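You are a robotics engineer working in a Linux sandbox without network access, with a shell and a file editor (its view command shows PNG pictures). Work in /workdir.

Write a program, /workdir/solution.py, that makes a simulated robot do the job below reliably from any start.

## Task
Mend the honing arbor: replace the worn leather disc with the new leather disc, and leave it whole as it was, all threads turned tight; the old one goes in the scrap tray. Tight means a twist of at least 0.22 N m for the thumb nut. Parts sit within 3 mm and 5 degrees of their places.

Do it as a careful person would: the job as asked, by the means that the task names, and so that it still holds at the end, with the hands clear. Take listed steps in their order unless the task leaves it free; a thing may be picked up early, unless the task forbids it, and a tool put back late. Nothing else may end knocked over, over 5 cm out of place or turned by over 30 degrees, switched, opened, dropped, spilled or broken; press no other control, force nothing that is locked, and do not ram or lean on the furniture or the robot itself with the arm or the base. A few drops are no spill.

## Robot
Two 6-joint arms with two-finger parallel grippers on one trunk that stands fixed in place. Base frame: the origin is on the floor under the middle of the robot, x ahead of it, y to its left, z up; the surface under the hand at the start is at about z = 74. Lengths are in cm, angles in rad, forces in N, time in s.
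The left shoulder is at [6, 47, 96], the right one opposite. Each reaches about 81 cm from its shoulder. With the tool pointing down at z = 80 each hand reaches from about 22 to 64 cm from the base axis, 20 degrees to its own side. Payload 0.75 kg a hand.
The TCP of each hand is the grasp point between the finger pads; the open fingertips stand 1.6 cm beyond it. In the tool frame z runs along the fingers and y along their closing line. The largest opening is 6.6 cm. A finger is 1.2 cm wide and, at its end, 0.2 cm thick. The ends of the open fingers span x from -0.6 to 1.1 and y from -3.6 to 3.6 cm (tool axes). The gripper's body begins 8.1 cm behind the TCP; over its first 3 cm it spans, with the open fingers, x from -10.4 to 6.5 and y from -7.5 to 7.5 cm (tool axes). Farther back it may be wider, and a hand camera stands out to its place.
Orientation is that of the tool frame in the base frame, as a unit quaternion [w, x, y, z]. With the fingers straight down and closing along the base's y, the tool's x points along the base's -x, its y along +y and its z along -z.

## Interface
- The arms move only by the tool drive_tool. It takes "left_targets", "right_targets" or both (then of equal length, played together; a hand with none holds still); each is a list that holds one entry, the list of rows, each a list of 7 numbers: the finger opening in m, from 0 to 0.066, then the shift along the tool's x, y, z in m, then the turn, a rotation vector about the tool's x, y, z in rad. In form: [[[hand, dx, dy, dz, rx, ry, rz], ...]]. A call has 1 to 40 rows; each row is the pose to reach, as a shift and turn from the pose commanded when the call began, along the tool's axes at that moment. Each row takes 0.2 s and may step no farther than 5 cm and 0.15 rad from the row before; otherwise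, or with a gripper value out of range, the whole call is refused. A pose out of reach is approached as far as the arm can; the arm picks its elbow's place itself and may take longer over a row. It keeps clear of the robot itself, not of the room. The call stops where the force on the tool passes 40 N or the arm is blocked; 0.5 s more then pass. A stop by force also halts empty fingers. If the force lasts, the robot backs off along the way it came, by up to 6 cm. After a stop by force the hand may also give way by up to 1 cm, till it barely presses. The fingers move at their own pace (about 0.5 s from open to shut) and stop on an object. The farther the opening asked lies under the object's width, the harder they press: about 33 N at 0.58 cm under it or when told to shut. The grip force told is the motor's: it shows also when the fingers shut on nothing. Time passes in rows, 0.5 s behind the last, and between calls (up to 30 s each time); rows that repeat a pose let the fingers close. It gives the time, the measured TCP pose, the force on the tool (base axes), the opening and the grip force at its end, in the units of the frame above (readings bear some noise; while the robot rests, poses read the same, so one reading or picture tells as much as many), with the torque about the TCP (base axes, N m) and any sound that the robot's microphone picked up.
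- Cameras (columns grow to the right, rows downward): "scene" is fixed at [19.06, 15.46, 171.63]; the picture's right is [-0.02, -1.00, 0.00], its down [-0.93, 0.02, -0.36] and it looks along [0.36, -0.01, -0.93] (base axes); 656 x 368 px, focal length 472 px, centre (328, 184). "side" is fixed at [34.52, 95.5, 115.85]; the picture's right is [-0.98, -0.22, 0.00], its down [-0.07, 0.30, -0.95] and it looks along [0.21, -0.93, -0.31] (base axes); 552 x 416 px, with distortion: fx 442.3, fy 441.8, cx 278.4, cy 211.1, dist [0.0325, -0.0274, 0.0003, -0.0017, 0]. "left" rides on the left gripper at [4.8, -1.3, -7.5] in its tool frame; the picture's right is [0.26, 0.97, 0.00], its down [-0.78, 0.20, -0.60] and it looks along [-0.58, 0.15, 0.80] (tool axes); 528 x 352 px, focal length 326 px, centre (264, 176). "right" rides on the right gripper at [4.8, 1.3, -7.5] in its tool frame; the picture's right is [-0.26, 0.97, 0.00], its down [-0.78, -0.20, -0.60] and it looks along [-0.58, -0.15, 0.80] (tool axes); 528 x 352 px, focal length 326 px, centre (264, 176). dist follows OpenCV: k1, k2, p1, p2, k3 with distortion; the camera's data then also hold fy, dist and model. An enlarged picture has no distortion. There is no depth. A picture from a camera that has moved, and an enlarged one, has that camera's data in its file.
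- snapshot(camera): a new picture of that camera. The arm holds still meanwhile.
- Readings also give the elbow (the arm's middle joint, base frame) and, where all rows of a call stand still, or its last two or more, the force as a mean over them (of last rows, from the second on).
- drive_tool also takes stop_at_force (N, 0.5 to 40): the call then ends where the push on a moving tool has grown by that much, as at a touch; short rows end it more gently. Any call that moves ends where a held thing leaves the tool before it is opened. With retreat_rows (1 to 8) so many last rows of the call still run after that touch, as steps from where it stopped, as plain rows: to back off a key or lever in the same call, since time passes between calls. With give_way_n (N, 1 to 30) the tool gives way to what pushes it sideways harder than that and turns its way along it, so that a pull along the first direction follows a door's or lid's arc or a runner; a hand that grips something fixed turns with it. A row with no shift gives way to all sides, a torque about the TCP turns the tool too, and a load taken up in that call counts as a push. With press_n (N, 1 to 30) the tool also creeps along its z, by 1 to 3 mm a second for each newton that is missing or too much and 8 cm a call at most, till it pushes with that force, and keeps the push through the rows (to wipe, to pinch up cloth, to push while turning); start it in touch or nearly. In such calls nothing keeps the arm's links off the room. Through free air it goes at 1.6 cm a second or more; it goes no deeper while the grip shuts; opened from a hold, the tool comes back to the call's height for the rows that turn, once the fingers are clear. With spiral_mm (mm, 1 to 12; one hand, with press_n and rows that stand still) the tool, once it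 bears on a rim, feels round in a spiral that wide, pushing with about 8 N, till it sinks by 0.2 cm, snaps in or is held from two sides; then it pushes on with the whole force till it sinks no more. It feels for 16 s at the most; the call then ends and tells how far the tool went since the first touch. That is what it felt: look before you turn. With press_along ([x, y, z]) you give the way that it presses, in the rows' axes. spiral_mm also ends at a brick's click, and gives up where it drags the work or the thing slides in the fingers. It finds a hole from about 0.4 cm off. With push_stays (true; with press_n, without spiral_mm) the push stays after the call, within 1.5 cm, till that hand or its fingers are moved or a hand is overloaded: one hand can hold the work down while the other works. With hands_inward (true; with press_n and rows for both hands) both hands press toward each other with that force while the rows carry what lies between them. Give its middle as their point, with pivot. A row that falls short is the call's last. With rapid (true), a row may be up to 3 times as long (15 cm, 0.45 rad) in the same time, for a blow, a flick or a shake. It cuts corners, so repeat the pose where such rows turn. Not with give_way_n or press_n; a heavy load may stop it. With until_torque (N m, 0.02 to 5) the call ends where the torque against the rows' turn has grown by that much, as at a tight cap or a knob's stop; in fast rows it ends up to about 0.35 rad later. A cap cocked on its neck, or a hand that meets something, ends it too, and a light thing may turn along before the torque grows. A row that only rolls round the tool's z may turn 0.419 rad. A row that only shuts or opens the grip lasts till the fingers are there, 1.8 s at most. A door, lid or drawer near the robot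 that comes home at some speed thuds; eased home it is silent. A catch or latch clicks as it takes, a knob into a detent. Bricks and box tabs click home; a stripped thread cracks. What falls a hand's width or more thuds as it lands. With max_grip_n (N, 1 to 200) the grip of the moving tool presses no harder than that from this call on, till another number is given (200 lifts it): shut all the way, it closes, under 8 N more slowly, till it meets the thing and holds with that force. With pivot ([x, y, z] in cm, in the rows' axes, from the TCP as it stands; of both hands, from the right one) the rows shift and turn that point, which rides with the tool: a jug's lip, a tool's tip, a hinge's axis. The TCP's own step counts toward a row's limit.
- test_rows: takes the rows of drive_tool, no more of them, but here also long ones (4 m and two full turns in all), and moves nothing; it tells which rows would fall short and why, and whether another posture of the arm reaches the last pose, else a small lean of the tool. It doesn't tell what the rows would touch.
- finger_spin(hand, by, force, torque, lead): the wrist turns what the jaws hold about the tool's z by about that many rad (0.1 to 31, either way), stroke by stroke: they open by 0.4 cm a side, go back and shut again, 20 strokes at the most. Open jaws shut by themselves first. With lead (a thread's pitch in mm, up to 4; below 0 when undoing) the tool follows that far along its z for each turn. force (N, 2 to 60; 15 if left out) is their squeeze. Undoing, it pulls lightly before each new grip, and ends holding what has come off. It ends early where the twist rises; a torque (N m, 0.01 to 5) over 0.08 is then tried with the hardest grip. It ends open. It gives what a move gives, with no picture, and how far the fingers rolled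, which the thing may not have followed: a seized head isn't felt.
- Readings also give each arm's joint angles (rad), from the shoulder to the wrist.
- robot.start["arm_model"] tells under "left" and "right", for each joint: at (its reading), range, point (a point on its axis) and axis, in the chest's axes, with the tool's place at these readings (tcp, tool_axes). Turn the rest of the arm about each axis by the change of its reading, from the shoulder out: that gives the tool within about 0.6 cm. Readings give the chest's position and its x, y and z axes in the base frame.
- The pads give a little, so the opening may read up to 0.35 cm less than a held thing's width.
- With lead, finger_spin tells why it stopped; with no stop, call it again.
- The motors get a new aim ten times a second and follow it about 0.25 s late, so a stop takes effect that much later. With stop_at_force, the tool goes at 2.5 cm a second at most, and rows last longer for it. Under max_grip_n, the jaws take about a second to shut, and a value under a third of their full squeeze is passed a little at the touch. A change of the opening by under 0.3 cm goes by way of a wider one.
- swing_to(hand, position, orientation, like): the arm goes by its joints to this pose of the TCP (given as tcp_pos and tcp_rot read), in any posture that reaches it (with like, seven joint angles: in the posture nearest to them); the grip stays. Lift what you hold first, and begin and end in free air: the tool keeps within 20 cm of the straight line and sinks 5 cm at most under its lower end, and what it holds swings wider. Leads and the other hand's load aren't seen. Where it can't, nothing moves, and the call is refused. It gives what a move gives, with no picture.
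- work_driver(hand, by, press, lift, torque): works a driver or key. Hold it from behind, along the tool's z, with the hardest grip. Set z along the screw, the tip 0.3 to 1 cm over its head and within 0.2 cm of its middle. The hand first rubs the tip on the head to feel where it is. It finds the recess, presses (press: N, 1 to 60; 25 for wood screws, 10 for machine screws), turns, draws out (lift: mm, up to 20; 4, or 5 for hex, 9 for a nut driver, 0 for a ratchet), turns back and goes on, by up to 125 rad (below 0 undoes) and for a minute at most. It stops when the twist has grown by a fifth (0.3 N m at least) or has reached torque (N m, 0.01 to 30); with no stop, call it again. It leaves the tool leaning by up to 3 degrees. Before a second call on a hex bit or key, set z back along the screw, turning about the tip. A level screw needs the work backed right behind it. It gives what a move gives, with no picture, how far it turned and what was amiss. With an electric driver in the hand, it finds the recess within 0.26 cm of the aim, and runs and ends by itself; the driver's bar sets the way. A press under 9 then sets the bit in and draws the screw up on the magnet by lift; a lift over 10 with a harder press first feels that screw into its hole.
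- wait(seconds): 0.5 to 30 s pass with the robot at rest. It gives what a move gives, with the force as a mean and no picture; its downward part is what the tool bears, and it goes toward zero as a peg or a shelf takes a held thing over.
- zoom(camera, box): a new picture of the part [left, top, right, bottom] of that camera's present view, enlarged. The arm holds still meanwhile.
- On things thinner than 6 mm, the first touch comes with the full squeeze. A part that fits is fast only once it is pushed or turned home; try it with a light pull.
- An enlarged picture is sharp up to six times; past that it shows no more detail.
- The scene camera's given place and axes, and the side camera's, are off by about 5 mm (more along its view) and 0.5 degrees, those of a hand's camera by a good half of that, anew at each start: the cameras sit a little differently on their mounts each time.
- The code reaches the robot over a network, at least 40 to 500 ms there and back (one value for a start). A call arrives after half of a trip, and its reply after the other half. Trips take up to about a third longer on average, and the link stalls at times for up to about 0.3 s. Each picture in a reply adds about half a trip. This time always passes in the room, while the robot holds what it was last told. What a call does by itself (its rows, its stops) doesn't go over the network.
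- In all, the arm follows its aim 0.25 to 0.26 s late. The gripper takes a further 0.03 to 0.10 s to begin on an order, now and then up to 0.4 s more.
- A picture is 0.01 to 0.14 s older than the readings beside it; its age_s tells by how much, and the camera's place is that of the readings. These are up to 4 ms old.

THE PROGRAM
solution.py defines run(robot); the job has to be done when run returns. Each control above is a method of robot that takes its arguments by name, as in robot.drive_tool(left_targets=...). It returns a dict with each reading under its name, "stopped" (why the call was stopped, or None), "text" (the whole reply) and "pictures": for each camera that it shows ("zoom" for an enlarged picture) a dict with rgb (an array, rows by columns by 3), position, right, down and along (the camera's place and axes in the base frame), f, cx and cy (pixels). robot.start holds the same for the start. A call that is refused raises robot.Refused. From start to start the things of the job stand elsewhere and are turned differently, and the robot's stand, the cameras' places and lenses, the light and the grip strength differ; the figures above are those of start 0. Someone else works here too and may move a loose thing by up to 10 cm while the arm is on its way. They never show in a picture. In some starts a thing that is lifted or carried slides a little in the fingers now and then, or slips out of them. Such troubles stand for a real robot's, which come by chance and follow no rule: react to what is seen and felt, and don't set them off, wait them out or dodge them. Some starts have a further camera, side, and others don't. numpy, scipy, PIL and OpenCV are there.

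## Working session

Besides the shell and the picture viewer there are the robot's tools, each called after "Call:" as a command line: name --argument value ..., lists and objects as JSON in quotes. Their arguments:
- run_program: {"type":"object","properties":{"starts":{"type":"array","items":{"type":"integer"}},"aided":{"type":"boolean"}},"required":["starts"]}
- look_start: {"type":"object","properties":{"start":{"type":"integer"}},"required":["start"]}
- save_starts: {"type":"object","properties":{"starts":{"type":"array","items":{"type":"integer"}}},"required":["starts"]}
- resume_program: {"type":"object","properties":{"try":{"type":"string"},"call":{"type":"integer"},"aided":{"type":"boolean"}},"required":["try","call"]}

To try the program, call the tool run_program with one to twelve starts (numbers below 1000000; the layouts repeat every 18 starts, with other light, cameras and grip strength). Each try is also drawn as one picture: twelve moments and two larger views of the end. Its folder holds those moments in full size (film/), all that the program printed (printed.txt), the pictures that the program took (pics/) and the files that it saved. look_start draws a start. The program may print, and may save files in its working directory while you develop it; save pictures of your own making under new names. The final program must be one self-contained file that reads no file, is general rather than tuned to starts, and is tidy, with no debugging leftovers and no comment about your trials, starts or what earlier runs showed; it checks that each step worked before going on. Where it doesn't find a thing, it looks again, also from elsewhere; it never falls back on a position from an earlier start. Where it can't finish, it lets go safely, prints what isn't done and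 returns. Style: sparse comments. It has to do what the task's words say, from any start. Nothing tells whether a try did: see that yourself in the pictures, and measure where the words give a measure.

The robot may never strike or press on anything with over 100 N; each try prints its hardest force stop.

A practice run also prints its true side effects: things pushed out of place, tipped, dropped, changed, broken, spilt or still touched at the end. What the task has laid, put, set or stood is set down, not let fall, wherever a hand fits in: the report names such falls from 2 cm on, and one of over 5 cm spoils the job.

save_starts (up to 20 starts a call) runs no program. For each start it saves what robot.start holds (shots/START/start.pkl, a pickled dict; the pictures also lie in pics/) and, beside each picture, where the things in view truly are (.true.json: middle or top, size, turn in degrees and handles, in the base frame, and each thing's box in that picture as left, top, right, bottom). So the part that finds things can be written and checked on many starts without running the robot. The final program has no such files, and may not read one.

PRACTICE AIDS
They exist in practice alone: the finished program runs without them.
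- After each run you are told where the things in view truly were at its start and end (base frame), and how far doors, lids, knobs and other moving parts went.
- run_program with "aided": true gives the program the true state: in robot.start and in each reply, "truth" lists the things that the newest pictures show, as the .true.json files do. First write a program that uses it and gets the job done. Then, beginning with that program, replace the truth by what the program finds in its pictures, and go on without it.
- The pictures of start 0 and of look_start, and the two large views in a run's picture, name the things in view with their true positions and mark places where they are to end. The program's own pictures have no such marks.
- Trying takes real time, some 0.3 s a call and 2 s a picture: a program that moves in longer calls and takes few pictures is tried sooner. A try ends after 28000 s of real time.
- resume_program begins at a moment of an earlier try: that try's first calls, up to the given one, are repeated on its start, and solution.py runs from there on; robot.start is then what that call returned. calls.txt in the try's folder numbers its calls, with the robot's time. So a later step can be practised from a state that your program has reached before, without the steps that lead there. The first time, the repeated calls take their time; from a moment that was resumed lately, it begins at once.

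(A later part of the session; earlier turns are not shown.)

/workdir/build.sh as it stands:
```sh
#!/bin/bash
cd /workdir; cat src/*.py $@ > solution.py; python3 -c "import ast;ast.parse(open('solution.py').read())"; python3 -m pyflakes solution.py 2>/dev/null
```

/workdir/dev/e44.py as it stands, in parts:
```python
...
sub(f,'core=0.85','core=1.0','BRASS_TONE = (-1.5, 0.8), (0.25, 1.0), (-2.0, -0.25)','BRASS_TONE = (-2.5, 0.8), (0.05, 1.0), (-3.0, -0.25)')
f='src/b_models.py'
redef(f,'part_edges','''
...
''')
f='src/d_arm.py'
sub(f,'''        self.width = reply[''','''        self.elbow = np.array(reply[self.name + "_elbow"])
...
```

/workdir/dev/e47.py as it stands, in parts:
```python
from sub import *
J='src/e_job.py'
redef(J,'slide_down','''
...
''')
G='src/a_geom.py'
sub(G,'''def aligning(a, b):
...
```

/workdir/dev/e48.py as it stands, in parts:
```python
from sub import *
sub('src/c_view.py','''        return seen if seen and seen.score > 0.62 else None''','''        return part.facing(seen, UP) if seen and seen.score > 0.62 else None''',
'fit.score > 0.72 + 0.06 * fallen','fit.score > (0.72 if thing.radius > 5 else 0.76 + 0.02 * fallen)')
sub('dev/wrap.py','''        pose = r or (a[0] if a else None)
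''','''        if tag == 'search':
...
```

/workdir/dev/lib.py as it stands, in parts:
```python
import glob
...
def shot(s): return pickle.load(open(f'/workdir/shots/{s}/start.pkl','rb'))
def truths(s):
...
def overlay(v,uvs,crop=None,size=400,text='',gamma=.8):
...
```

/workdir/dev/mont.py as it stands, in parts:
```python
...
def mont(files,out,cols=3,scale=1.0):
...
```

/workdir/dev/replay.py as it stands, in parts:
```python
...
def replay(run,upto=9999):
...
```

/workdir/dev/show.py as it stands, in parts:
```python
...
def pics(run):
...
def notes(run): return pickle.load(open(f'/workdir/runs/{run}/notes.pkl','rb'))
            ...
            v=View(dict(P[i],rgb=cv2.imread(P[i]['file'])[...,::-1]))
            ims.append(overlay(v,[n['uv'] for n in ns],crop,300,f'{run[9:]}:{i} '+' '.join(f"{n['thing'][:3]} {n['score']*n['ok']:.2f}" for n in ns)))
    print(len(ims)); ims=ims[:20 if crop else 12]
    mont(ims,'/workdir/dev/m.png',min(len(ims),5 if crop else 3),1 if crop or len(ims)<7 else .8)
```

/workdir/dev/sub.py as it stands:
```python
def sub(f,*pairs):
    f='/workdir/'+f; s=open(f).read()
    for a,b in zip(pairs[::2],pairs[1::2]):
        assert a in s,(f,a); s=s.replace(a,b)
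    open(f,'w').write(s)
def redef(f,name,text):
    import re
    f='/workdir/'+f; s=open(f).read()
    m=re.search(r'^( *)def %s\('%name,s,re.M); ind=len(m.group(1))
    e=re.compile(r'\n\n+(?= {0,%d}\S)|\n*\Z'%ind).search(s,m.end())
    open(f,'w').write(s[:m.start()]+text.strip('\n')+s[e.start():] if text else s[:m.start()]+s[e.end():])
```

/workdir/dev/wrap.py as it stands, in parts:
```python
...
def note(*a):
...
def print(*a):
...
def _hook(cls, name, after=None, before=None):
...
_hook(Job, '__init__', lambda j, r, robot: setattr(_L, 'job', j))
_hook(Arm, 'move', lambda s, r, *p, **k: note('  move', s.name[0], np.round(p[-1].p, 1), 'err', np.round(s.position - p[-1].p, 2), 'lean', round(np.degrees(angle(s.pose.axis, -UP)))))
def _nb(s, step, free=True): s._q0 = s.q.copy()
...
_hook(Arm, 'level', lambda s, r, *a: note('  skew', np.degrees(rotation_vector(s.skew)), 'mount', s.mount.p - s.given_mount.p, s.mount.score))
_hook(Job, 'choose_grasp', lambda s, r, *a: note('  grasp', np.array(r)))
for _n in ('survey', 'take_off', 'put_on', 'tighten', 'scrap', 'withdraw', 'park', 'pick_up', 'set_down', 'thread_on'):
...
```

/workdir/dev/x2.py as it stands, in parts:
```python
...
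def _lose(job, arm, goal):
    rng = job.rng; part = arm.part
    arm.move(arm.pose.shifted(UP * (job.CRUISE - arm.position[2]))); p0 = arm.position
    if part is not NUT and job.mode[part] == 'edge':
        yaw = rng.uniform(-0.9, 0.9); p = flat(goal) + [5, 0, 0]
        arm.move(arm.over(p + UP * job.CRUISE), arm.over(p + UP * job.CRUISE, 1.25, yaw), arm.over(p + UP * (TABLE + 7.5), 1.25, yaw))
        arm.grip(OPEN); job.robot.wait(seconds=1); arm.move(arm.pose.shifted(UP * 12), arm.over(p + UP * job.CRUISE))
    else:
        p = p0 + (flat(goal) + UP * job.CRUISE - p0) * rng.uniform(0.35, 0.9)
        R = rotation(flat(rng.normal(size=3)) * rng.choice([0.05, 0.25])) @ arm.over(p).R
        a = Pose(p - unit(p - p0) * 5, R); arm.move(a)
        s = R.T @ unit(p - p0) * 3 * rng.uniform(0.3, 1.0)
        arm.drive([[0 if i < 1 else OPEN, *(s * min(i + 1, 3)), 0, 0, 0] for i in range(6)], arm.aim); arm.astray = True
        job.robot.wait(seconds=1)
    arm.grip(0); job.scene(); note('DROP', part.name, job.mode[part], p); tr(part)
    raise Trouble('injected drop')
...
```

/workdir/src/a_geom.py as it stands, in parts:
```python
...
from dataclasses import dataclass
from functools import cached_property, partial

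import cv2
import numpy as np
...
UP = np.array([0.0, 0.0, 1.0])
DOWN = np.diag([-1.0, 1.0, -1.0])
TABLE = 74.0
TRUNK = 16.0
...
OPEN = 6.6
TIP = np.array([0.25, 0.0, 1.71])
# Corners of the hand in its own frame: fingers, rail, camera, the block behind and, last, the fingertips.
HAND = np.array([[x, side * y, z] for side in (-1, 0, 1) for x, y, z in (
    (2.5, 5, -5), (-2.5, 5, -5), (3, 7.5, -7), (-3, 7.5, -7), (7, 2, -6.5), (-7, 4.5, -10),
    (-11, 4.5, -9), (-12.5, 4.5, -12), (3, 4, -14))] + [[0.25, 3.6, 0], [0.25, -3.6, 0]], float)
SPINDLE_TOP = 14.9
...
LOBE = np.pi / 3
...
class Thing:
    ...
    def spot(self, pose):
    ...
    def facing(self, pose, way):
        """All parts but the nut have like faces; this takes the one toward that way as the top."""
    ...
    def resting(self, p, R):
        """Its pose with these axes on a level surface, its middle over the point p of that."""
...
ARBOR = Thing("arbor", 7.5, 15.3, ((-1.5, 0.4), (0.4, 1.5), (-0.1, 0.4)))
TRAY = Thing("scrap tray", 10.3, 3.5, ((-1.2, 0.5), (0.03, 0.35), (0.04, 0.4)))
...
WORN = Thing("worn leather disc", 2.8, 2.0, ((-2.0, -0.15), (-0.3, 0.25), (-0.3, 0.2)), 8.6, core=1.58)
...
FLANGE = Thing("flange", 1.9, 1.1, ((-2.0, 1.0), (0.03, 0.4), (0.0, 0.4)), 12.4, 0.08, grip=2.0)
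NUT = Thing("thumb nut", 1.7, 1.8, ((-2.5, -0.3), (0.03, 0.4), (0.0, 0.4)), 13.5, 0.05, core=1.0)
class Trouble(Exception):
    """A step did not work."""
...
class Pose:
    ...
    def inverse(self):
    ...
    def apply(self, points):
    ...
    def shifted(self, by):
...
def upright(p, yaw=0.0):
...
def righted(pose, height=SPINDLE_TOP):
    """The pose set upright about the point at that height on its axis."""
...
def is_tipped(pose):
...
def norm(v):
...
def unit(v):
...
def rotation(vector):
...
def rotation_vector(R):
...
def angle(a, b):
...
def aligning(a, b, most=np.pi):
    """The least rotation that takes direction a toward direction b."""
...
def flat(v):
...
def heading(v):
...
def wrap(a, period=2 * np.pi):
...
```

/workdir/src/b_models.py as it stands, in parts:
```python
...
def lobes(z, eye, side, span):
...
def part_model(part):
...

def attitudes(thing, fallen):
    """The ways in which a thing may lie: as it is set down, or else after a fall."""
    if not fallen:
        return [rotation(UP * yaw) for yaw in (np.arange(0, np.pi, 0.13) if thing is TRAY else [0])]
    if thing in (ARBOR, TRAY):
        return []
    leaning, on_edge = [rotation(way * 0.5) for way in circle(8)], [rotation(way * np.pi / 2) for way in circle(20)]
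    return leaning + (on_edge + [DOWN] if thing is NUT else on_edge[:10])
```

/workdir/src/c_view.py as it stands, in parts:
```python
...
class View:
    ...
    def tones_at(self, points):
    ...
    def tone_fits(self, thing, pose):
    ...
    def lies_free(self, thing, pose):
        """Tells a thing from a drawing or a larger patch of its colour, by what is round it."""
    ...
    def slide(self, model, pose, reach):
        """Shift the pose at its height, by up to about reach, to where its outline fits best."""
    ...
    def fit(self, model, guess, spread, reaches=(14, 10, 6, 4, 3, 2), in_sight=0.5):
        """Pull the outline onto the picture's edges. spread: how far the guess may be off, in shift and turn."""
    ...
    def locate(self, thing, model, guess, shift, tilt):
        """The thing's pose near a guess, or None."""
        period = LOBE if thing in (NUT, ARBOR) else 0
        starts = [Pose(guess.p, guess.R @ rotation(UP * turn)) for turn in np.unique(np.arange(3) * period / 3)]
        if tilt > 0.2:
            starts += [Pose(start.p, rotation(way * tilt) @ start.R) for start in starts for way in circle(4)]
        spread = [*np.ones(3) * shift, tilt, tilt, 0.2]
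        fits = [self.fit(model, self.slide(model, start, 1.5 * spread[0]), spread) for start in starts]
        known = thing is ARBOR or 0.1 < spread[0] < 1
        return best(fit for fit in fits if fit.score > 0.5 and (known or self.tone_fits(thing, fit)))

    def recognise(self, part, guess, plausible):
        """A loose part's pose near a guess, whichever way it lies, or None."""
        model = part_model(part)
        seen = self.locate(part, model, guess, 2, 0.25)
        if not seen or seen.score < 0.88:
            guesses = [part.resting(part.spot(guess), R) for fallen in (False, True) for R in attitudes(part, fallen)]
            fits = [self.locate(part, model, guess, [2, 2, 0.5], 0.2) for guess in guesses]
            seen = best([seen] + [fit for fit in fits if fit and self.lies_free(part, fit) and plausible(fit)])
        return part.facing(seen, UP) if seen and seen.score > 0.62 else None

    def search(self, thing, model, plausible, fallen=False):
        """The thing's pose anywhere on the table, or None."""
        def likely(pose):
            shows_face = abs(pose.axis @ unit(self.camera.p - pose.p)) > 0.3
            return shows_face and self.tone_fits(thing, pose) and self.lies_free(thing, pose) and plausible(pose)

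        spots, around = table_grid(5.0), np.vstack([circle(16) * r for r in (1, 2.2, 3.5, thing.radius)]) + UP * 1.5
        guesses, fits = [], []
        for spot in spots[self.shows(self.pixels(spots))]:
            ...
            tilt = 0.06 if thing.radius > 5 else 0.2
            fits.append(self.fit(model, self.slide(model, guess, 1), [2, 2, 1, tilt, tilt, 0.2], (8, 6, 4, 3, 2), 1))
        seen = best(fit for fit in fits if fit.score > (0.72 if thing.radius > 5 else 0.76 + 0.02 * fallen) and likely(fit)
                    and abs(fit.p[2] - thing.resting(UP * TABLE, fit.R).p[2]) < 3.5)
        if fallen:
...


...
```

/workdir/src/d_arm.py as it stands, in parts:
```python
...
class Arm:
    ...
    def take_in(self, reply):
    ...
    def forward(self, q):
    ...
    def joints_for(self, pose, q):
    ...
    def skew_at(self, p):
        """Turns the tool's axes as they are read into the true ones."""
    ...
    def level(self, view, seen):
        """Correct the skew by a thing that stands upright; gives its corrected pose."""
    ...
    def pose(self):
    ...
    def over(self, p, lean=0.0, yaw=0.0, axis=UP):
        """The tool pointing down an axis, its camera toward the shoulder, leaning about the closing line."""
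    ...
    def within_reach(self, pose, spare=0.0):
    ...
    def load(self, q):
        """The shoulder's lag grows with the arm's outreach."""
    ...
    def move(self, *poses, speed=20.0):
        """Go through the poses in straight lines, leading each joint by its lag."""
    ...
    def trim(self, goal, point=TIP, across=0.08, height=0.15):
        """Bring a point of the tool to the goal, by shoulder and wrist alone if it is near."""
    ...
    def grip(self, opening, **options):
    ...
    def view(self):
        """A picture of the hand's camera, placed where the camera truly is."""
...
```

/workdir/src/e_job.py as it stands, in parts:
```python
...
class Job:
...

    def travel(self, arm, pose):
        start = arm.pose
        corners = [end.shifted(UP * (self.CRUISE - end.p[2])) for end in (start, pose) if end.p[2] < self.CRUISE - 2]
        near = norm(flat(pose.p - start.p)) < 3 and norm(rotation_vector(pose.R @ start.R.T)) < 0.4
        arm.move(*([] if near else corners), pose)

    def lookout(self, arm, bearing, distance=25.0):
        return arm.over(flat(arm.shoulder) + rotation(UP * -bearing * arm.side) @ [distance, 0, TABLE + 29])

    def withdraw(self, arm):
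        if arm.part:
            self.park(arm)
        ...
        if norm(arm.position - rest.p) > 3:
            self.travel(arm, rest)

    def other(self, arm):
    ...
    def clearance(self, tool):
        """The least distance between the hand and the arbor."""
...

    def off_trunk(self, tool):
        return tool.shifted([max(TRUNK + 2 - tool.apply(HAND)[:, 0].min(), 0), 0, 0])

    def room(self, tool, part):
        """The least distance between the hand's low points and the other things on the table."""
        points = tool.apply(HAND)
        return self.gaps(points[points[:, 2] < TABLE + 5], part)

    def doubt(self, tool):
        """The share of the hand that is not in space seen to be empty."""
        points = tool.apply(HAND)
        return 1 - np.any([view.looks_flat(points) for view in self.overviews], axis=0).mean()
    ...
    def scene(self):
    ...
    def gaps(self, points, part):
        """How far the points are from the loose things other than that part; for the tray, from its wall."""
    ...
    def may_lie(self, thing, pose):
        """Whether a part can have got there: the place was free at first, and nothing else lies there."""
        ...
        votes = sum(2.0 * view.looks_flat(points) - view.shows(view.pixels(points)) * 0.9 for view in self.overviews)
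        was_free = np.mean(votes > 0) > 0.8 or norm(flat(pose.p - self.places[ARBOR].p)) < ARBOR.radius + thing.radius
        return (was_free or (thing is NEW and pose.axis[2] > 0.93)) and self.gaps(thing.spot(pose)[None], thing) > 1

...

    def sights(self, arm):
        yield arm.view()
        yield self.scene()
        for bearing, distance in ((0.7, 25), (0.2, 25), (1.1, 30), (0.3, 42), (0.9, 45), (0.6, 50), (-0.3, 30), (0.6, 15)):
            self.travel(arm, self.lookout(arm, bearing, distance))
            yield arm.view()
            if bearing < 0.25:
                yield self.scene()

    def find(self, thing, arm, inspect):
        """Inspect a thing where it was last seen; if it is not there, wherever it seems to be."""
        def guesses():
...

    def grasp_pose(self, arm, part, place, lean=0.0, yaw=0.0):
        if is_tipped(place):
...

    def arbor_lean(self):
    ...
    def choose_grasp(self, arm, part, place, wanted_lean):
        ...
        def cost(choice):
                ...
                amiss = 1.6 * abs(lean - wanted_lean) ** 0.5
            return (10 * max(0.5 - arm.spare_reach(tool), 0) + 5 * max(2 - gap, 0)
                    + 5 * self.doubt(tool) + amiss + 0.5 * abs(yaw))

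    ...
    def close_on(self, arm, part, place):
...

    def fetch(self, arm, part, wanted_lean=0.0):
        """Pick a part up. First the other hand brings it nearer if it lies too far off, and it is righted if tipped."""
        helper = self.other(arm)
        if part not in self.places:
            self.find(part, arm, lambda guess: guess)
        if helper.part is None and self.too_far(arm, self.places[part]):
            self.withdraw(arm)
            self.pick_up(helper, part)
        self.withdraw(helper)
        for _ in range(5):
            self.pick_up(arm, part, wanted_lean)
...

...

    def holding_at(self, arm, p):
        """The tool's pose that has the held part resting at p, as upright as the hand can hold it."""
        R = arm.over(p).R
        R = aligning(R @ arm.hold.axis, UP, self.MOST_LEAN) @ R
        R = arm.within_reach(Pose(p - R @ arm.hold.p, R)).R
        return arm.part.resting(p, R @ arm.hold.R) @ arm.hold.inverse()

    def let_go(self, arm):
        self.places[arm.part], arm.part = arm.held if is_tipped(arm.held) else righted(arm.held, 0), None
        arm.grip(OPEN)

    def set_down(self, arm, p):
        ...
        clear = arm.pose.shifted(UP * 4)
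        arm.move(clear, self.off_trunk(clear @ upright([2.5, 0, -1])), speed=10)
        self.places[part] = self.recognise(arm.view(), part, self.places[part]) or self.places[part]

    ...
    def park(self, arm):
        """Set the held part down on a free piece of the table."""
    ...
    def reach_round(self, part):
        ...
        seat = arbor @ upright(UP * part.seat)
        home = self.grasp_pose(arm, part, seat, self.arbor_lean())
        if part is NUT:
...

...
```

```bash
cd /workdir/dev; cat > pp.py <<'E'
# usage: pp.py RUN:N[:crop] ...
from show import *
ims=[]
for a in sys.argv[1:]:
    run,i=a.split(':')[:2]; i=int(i); run=run.replace('_','_start'); P,_=pics(run); ns=[n for n in notes(run) if n['n']==i and len(n['uv'])]
    v=View(dict(P[i],rgb=cv2.imread(P[i]['file'])[...,::-1]))
    ims.append(overlay(v,[n['uv'] for n in ns],None,300,f'{run[9:]}:{i} '+' '.join(f"{n['thing'][:3]} {n['score']*n['ok']:.2f}" for n in ns)))
mont(ims,'/workdir/dev/m.png',min(len(ims),3 if len(ims)!=4 else 2),1 if len(ims)<7 else .8)
E
python3 pp.py 016_11:121 016_10:87 016_16:85 016_10:76 016_11:119 016_0:83; python3 -c "
from lib import *
a=Arm(type('R',(),dict(start=shot(0))),'left'); np.set_printoptions(precision=4)
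q=np.zeros(6); t,j=a.forward(q); print(t.p,t.R,j[3:].T)
link=upright([0,0,0])
for axis,point,turn in zip(a.axes,a.points,q-a.zero):
    print(link.apply(point)); R=rotation(axis*turn); link=link@Pose(point-R@point,R)
"
```

```text
[ 11.951   47.0125 175.9571] [[ 1.      0.0008 -0.0008]
 [-0.0008  1.      0.    ]
 [ 0.0008 -0.      1.    ]] [[ 0.      0.     -1.    ]
 [-0.      1.      0.    ]
 [-0.      1.      0.    ]
 [ 0.0002  0.     -1.    ]
 [ 0.0001  1.      0.    ]
 [ 0.0001 -0.     -1.    ]]
[ 6.   46.99 91.19]
[ 6.   46.99 95.99]
[ 11.9514  46.9899 125.9911]
[ 11.9485  46.9881 145.9916]
[ 11.9481  46.9897 155.9961]
[ 11.9505  46.9872 166.4666]
```

View /workdir/dev/m.png

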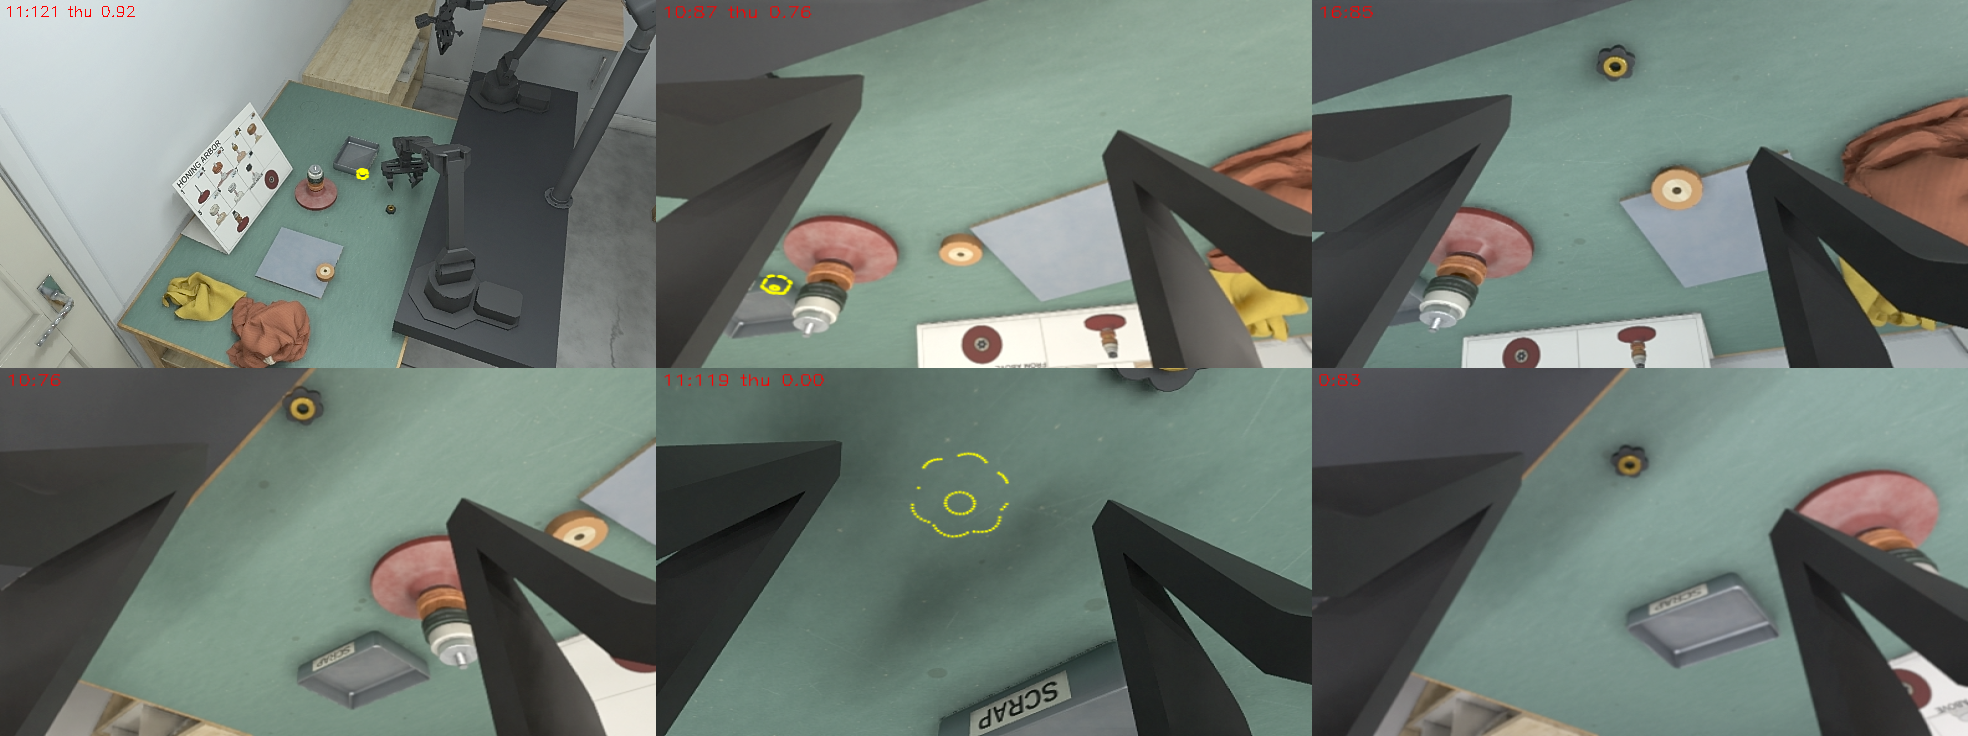

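```bash
cd /workdir/dev; cat > t37.py <<'E'
import pickle
for run,i in (('016_start7',205),('016_start16',63),('016_start8',65),('016_start1',97),('016_start1',150),('016_start1',156)):
    s,log=pickle.load(open(f'/workdir/runs/{run}/log.pkl','rb')); r=log[i-1][2]
    print(run,i,len(log[i-1][1]['left_targets'][0]),r['left_joint angles'],r['left_tcp_pos'],[l[:420] for l in r['text'].split('\n') if not l.startswith(('left_','right_','chest','time'))])
E
python3 t37.py; cat > t38.py <<'E'
from replay import *
for run,i,p in (('016_start16',85,[24.2,34.8]),('016_start0',83,[24.9,11.6]),('016_start10',76,[20.2,15.2]),('016_start11',125,[30.4,16.6])):
    job,ns=replay(run,20); P,log=pics(run); arm=job.arm; N=ns['NUT']
    arm.take_in(log[i-2][2]); job.robot._r.i=i-1; job.robot._r.upto=i; v=arm.view(); m=ns['part_model'](N)
    g=v.slide(m,N.resting(np.array(p+[74.]),DOWN),3.5); f=v.fit(m,v.slide(m,g,1),[2,2,1,.2,.2,.2],(8,6,4,3,2),1)
    for x in (g,f): print(run,ns['ps'](x),v.tone_fits(N,x),v.lies_free(N,x),job.may_lie(N,x),[np.median(v.tones_at(x.apply(pp)),0) for pp,_ in ns['colours'](N,x,x.inverse().apply(v.camera.p))])
E
python3 t38.py
```

```text
016_start7 205 26 [0.792, -0.096, 0.0, 2.531, 0.571, 0.052, -0.56] [30.04, 21.81, 87.83] ["left hand out of reach, approached as far as the arm can: row 20 (row 20: the arm can't take that pose from this posture; short by 3.1 cm and 0.017 rad)", "left joints allow a turn about the tool's z of: [2.793, -4.189]"]
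016_start16 63 16 [0.721, 0.129, 0.0, 2.372, 1.175, 0.061, -1.178] [34.71, 20.28, 84.65] ["left hand out of reach, approached as far as the arm can: row 10 (row 10: the arm can't take that pose from this posture; short by 1.5 cm and 0.0 rad)", "left joints allow a turn about the tool's z of: [1.92, -4.712]"]
016_start8 65 23 [0.553, 0.274, 0.0, 2.793, 2.937, 0.663, -3.023] [29.61, 29.5, 78.56] ["left joints allow a turn about the tool's z of: [0.0, -2.793]"]
016_start1 97 21 [0.719, 0.548, 0.0, 1.801, 0.546, 0.164, -0.731] [45.63, 10.04, 81.62] ["left joints allow a turn about the tool's z of: [2.443, -3.84]", 'stops so far: 1, the hardest at 40 N', 'stopped in row 18 (left hand): the force on the tool passed its limit at 40 N (the readings are from after the stop); the commanded pose is now the measured one']
016_start1 150 11 [0.782, 0.59, 0.0, 2.028, 0.4, 1.133, 0.433] [19.81, 23.38, 75.96] ["left joints allow a turn about the tool's z of: [0.175, -0.349]", 'stops so far: 1, the hardest at 40 N']
016_start1 156 20 [0.471, 0.799, 0.0, 1.403, -0.063, 1.686, 0.072] [38.93, 31.59, 80.28] ["left joints allow a turn about the tool's z of: [3.142, -2.967]", 'stops so far: 1, the hardest at 40 N']
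replay ended (20, 'drive_tool')
016_start16 [23.41 34.52 75.8 ] tilt [0. 0.] s 0.81 True True False [array([-0.81,  0.12,  0.08], dtype=float32), array([-0.  ,  0.38, -0.68], dtype=float32)]
016_start16 [23.56 34.6  75.68] tilt [ 1.8 -2.1] s 0.74 True True False [array([-0.78,  0.16,  0.1 ], dtype=float32), array([ 0.06,  0.38, -0.71], dtype=float32)]
replay ended (20, 'drive_tool')
016_start0 [24.85 12.52 75.8 ] tilt [0. 0.] s 0.83 True True True [array([-1.04,  0.08,  0.05], dtype=float32), array([-0.38,  0.41, -0.58], dtype=float32)]
016_start0 [24.86 12.45 76.  ] tilt [ 1.1 -3.9] s 0.67 True True True [array([-1.  ,  0.13,  0.07], dtype=float32), array([-0.31,  0.43, -0.66], dtype=float32)]
replay ended (20, 'drive_tool')
016_start10 [20.29 16.08 75.8 ] tilt [0. 0.] s 0.83 True True False [array([-0.83,  0.16,  0.03], dtype=float32), array([-0.14,  0.4 , -0.65], dtype=float32)]
016_start10 [20.31 16.   76.03] tilt [-2.4 -0.9] s 0.95 True True False [array([-0.86,  0.2 ,  0.06], dtype=float32), array([-0.01,  0.4 , -0.69], dtype=float32)]
replay ended (20, 'drive_tool')
016_start11 [30.95 17.19 75.8 ] tilt [0. 0.] s 0.85 True True True [array([-1.15,  0.09,  0.06], dtype=float32), array([-0.3 ,  0.41, -0.63], dtype=float32)]
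016_start11 [31.05 17.   75.52] tilt [-1.2 -1.4] s 0.69 True True True [array([-1.08,  0.12,  0.08], dtype=float32), array([-0.22,  0.42, -0.67], dtype=float32)]
```

```bash
cd /workdir/dev && cat > e49.py <<'E'
from sub import *
J='src/e_job.py'; A='src/d_arm.py'; V='src/c_view.py'; G='src/a_geom.py'; M='src/b_models.py'
sub(G,'''# Corners of the hand in its own frame: fingers, rail, camera, the block behind and, last, the fingertips.
HAND = np.array([[x, side * y, z] for side in (-1, 0, 1) for x, y, z in (
    (2.5, 5, -5), (-2.5, 5, -5), (3, 7.5, -7), (-3, 7.5, -7), (7, 2, -6.5), (-7, 4.5, -10),
    (-11, 4.5, -9), (-12.5, 4.5, -12), (3, 4, -14))] + [[0.25, 3.6, 0], [0.25, -3.6, 0]], float)''',
'''# Corners of the hand in its own frame: fingers, rail, camera, the block behind, wrist and, last, the pads.
HAND = np.array([[x, side * y, z] for side in np.linspace(-1, 1, 5) for x, y, z in (
    (2.5, 5, -5), (-2.5, 5, -5), (3, 7.5, -7), (-3, 7.5, -7), (7, 2, -6.5), (-7, 4.5, -10), (-11, 4.5, -9),
    (-12.5, 4.5, -12), (3, 4, -14), (4, 4, -20), (-4, 4, -20))] + [[0.25, 3.6, 0], [0.25, -3.6, 0]])''',
'from functools import cached_property, partial\n','from functools import cached_property, partial\nfrom itertools import product\n')
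redef(A,'spare_reach','''
    def to_wrist(self, pose):
        return pose.p - self.hand_length * (self.skew_at(pose.p).T @ pose.axis) - self.shoulder

    def spare_reach(self, pose):
        return self.STRETCH - norm(self.to_wrist(pose))

    def bend(self, pose):
        """How far the wrist is bent down; it cannot go through straight."""
        wrist = self.to_wrist(pose)
        hinge = unit(np.cross(UP, wrist))
        forearm = rotation(hinge * np.arccos(min(norm(wrist) / (self.STRETCH + 1), 1))) @ unit(wrist)
        return np.cross(forearm, self.skew_at(pose.p).T @ pose.axis) @ hinge
''')
sub(M,'''def attitudes(thing, fallen):''','''def turned(thing, pose):
    """The pose at as many turns as it takes to match the nut's lobes."""
    return [pose @ upright([0, 0, 0], i * LOBE / 3) for i in range(3 if thing in (NUT, ARBOR) else 1)]


def attitudes(thing, fallen):''')
sub(V,'''        period = LOBE if thing in (NUT, ARBOR) else 0
        starts = [Pose(guess.p, guess.R @ rotation(UP * turn)) for turn in np.unique(np.arange(3) * period / 3)]
''','''        starts = turned(thing, guess)
''','''            fits.append(self.fit(model, self.slide(model, guess, 1), [2, 2, 1, tilt, tilt, 0.2], (8, 6, 4, 3, 2), 1))
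''','''            fits += [self.fit(model, self.slide(model, start, 1), [2, 2, 1, tilt, tilt, 0.2], (8, 6, 4, 3, 2), 1)
                     for start in turned(thing, guess)]
''')
redef(J,'travel','''
    def travel(self, arm, pose):
        self.withdraw(self.other(arm))
        self.cruise(arm, pose)

    def cruise(self, arm, pose):
        start = arm.pose
        corners = [end.shifted(UP * (self.CRUISE - end.p[2])) for end in (start, pose) if end.p[2] < self.CRUISE - 2]
        near = norm(flat(pose.p - start.p)) < 3 and norm(rotation_vector(pose.R @ start.R.T)) < 0.4
        arm.move(*([] if near else corners), pose)
''')
sub(J,'''            self.travel(arm, rest)''','''            self.cruise(arm, rest)''',
'np.mean(votes > 0) > 0.8','np.mean(votes >= 0) > 0.7')
redef(J,'off_trunk','''
    def backed_off(self, tool, by):
        """The tool drawn back so that its camera looks at where the fingers were."""
        tool = tool @ upright([2.5, 0, -by])
        return tool.shifted([max(TRUNK + 2 - tool.apply(HAND)[:, 0].min(), 0), 0, 0])
''')
redef(J,'room','''
    def room(self, tool, part):
        """The least distance between the hand's low points and the other things on the table."""
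        points = tool.apply(HAND)
        pads = points[-2:] - self.places[ARBOR].p
        from_foot = np.maximum(norm(flat(pads)) - ARBOR.radius, pads[:, 2] - 2.6).min()
        return min(from_foot, self.gaps(points[points[:, 2] < TABLE + 5], part))
''')
redef(J,'sights','''
    def sights(self, arm):
        yield arm.view()
        yield self.scene()
        for hand in [arm] if arm.part else [arm, self.other(arm)]:
            for bearing, distance in ((0.7, 25), (1.1, 30), (0.2, 25), (0.3, 42), (0.9, 45), (0.6, 50), (-0.3, 30), (0.7, 15)):
                self.travel(hand, self.lookout(hand, bearing, distance))
                yield hand.view()
                if bearing < 0.25:
                    yield self.scene()
''')
redef(J,'grasp_pose','''
    def grasp_pose(self, part, place, arm, lean=0.0, yaw=0.0):
        if is_tipped(place):
            if place.axis[2] > -0.9:
                yaw += wrap(heading(place.axis) - heading(place.p - arm.shoulder) - yaw, np.pi)
            R = arm.over(place.p, lean, yaw).R
            pinch = place.apply(UP * part.middle) + UP * 0.5 * place.axis[2] ** 2
            return Pose(pinch - R @ (TIP - 0.6 * UP), R)
        R = arm.over(place.p, lean, yaw, place.axis).R
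        tips = place.apply(UP * (part.grip - TIP[2] + 0.5 * abs(np.sin(lean))))
        return Pose(tips - R @ TIP + 0.3 * (R[:, 2] + place.axis), R)
''')
redef(J,'choose_grasp','''
    def grasps(self, arm, part, place, wanted_lean):
        """The cost of each hand, lean and yaw that gets at the part. Leaning rights a part that is tipped."""
        leans = wanted_lean + np.array([0, 0.15, 0.3, 0.45, 0.6, -0.2, -0.4, -0.6])
        if is_tipped(place):
            leans = self.MOST_LEAN * np.array([1, 0.8, 0.5, 0, -0.5, -0.8, -1])
        costs = {}
        for hand, lean, yaw in product(self.arms, leans[leans < 0.75], np.arange(-2.5, 2.6, 0.5)):
            tool = self.grasp_pose(part, place, hand, lean, yaw)
            nearest, _, lowest = tool.apply(HAND[:-2]).min(axis=0)
            gap = min(self.clearance(tool), self.clearance(self.backed_off(tool, 5)),
                      lowest - TABLE, nearest - TRUNK, self.room(tool, part) + 0.7)
            roll = abs(hand.yaw(tool) - heading(tool.p - hand.shoulder))
            if gap < 0.3 or hand.spare_reach(tool) < -1 or hand.bend(tool) < 0.15 or roll > 2.75:
                continue
            if is_tipped(place):
                amiss = 6 * angle(part.facing(place, -tool.axis).axis, -tool.axis)
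            else:
                amiss = 1.6 * abs(lean - wanted_lean) ** 0.5
            strain = 10 * max(0.5 - hand.spare_reach(tool), 0.25 - hand.bend(tool), 0) + 0.5 * roll
            costs[hand, lean, yaw] = strain + amiss + 5 * max(2 - gap, 0) + 5 * self.doubt(tool) + 10 * (hand is not arm)
        return costs
''')
redef(J,'pick_up','''
    def pick_up(self, arm, part, wanted_lean):
        """Lift a part that lies loose, with the other hand if this one does not get at it; gives the hand."""
        choice = None

        def inspect(guess):
            nonlocal choice
            for loyalty in (0, 0, 3, 8, 20):
                costs = self.grasps(arm, part, guess, wanted_lean)
                if not costs:
                    return None
                choice = min(costs, key=lambda each: costs[each] - loyalty * (each == choice))
                seen = self.close_look(choice[0], part, guess, self.grasp_pose(part, guess, *choice))
                if not seen or (norm(part.spot(seen) - part.spot(guess)) < 1
                                and angle(part.facing(seen, guess.axis).axis, guess.axis) < 0.1):
                    return seen
                guess = seen

        place = self.find(part, arm, inspect)
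        hand, grasp = choice[0], self.grasp_pose(part, place, *choice)
        hand.move(grasp.shifted(2.2 * (-grasp.axis if is_tipped(place) else place.axis)), grasp, speed=4)
        hand.trim(grasp.apply(TIP), across=0.2, height=0.2)
        if not hand.view().locate(part, part_model(part), place, 0.4, 0.1):
            raise Trouble(f"the {part.name} is not between the fingers")
        self.close_on(hand, part, place)
        hand.move(hand.pose.shifted(UP * 3), speed=8)
        hand.view()
        return hand

    def close_look(self, arm, part, guess, grasp):
        self.travel(arm, self.backed_off(grasp, 5))
        if arm.opening < OPEN:
            arm.grip(OPEN)
        view = arm.view()
        seen = self.recognise(view, part, guess)
        if seen and not arm.levelled and angle(seen.axis, UP) < 0.15:
            seen = arm.level(view, seen)
        return righted(seen, part.height) if seen and angle(seen.axis, UP) < 0.08 else seen
''')
redef(J,'fetch','''
    def fetch(self, arm, part, wanted_lean=0.0):
        """Get a part into this hand, right side up; on the way it may have to be set down."""
        for _ in range(6):
            hand = self.pick_up(arm, part, wanted_lean)
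            if hand is arm and not is_tipped(self.places[part]):
                return
            self.park(hand)
        raise Trouble(f"the {part.name} does not come to lie flat and in reach")
''')
redef(J,'too_far','')
redef(J,'holding_at','''
    def holding_at(self, arm, p):
        """The tool's pose that has the held part resting at p, as upright as the hand can hold it."""
        R = arm.over(p).R
        R = aligning(R @ arm.hold.axis, UP, self.MOST_LEAN) @ R
        yaw = np.clip(6 * (0.25 - arm.bend(Pose(p - R @ arm.hold.p, R))), 0, 1.5)
        R = rotation(UP * yaw * arm.side) @ R
        R = arm.within_reach(Pose(p - R @ arm.hold.p, R)).R
        return arm.part.resting(p, R @ arm.hold.R) @ arm.hold.inverse()
''')
sub(J,'self.off_trunk(clear @ upright([2.5, 0, -1]))','self.backed_off(clear, 1)',
'self.grasp_pose(arm, part, seat, self.arbor_lean())','self.grasp_pose(part, seat, arm, self.arbor_lean())')
sub('dev/wrap.py',"_hook(Job, 'choose_grasp', lambda s, r, *a: note('  grasp', np.array(r)))",
"_hook(Job, 'grasps', lambda s, r, *a: note('  grasps', len(r), *[f'{k[0].name[0]}({k[1]:.2f} {k[2]:.1f}){r[k]:.1f}' for k in sorted(r, key=r.get)[:2]]))",
"'lean', round(np.degrees(angle(s.pose.axis, -UP)))","'lean', round(np.degrees(angle(s.pose.axis, -UP))), 'q', s.q[3:]")
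sub('dev/x2.py','rng.choice([0.05, 0.25])','rng.choice([0.05, 0.12])',
'''yaw = rng.uniform(-0.9, 0.9); p = flat(goal) + [5, 0, 0]''','''yaw = rng.uniform(1.5, 2.0); p = np.array([38, rng.uniform(25, 30), 0]) if part is not WORN else np.array([38, 38, 0])''',
'(TABLE + 7.5)','(TABLE + 6.3)','1.25','1.3')
E
python3 e49.py; cd ..; ./build.sh dev/wrap.py dev/x2.py; cd dev; cat > t39.py <<'E'
from replay import *
a=Arm(type('R',(),dict(start=shot(0))),'left')
for d,lean,yaw in ((35,0,0),(35,.3,0),(45,.3,0),(35,.7,1.3),(35,-.7,0)):
    p=flat(a.shoulder)+rotation(UP*-0.7)@[d,0,76]; q=a.joints_for(a.over(p+UP*10),a.q); q=a.joints_for(a.over(p,0,yaw),q); q=a.joints_for(a.over(p,lean,yaw),q); print(q,np.sin(q[4])*np.cos(q[3]),a.bend(a.over(p,lean,yaw)))
for s in (1,11):
    T=truths(s); job=Job(type('R',(),dict(start=shot(s)))); job.overviews=[View(shot(s)['pictures']['scene'])]
    for th,n in ((ARBOR,'arbor foot'),(TRAY,'scrap tray')): job.places[th]=upright(flat(np.array(T[n]['centre']))+UP*74,np.radians(T[n]['yaw']))
    print(job.places[ARBOR].p); t0=time.time()
    for x in range(74,16,-3):
        o=''
        for y in range(60,-25,-2):
            p=np.array([x,y,74.]); p[2]+=1.5*(norm(p-job.places[ARBOR].p)<7.5)
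            c=job.grasps(job.arm,FLANGE,upright(p),0); k=c and min(c,key=c.get)
            o+='#' if not c else ('r' if k[0].name=='right' else str(min(int(c[k]),9)))
        print(x,o)
    print(time.time()-t0)
E
python3 t39.py
```

```text
[ 0.7   0.43  2.11 -0.    0.6  -0.  ] 0.5667243920940951 0.5768826250512514
[ 0.7   0.35  2.33 -0.    0.15  0.  ] 0.1527519453300452 0.16874405803131182
[ 0.7   0.54  1.93 -0.    0.37  0.  ] 0.35978626699883476 0.3690859450492425
[ 1.07  0.56  2.14 -1.02  0.85  2.53] 0.3915948820927618 0.40033028885402683
[ 0.7   0.83  1.5   0.    1.51 -0.  ] 0.9982763059912286 0.9986237602147767
[43.4 12.3 74. ]
74 5555544333222212259#######################r
71 55554443323222222222369###############rrrrr
68 44444443333222222222223369#########rrrrrrrr
65 4444443333322222222222222229#####rrrrrrrrrr
62 344434322222222222222222222469#rrrrrrrrrrrr
59 44444433232222222111122221233659rrrrrrrrrrr
56 444444333332222222211111222253599rrrrrrrrrr
53 44444333333333333222233499#9956988rrrrrrrrr
50 44444433332333333323337559#rr458587rrrrrrrr
47 5444444333333333333445669#r9r9353349rrrrrrr
44 44444443333233333344678##998r73222327rrrrrr
41 44444333222222233244579999555322211118rrrrr
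38 444433322111122223333966664322111111111rrrr
35 4444333221111222222235754422110001111114rrr
32 4443332221111222222222243221100000010111rrr
29 44433322222222223333333222111100000000111rr
26 44443333222222333333333322111110000111117rr
23 5544343333333344444445533322221111122487rrr
20 55444333334444454444555576433222222665rrrrr
17 ###########################################
36.27058386802673
[57.1 18.8 74. ]
74 2333344444444444489#######################r
71 223333333333333344599#################rrrrr
68 22222222222233334469###############rrrrrrrr
65 1222222222222333449##############rrrrrrrrrr
62 01111111111112233859######9999#rrrrrrrrrrrr
59 110011111111222333579###9#97768rrrrrrrrrrrr
56 01000010011112233359##996#773288rrrrrrrrrrr
53 0000111011111222346555559563366588rrrrrrrrr
50 11100011111112222369554344433344559rrrrrrrr
47 111111111111112222222223223237445789rrrrrrr
44 1112211111011111111122222233444445459rrrrrr
41 21111111110011001111112222233334445699rrrrr
38 112111100000000000011112222233333444455rrrr
35 0111111000000000000011111112222233344458rrr
32 1000000000000000000000001111122223333445rrr
29 00000000000000000000000001111122123334445rr
26 00000000000000000000000000011112222333449rr
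23 1111111111111111111111111222222233344799rrr
20 11111111111111111111111222222233445777rrrrr
17 ###########################################
37.71800422668457
```

```bash
cd /workdir/dev && python3 -c "
from sub import *
sub('dev/x2.py','yaw = rng.uniform(1.5, 2.0); p = np.array([38, rng.uniform(25, 30), 0]) if part is not WORN else np.array([38, 38, 0])','yaw = rng.uniform(1.3, 1.8); p = np.array([36, rng.uniform(36, 42), 0])','(TABLE + 6.3)','(TABLE + 7.5)')"; cd ..; ./build.sh dev/wrap.py dev/x2.py
```

```text
(no output)
```

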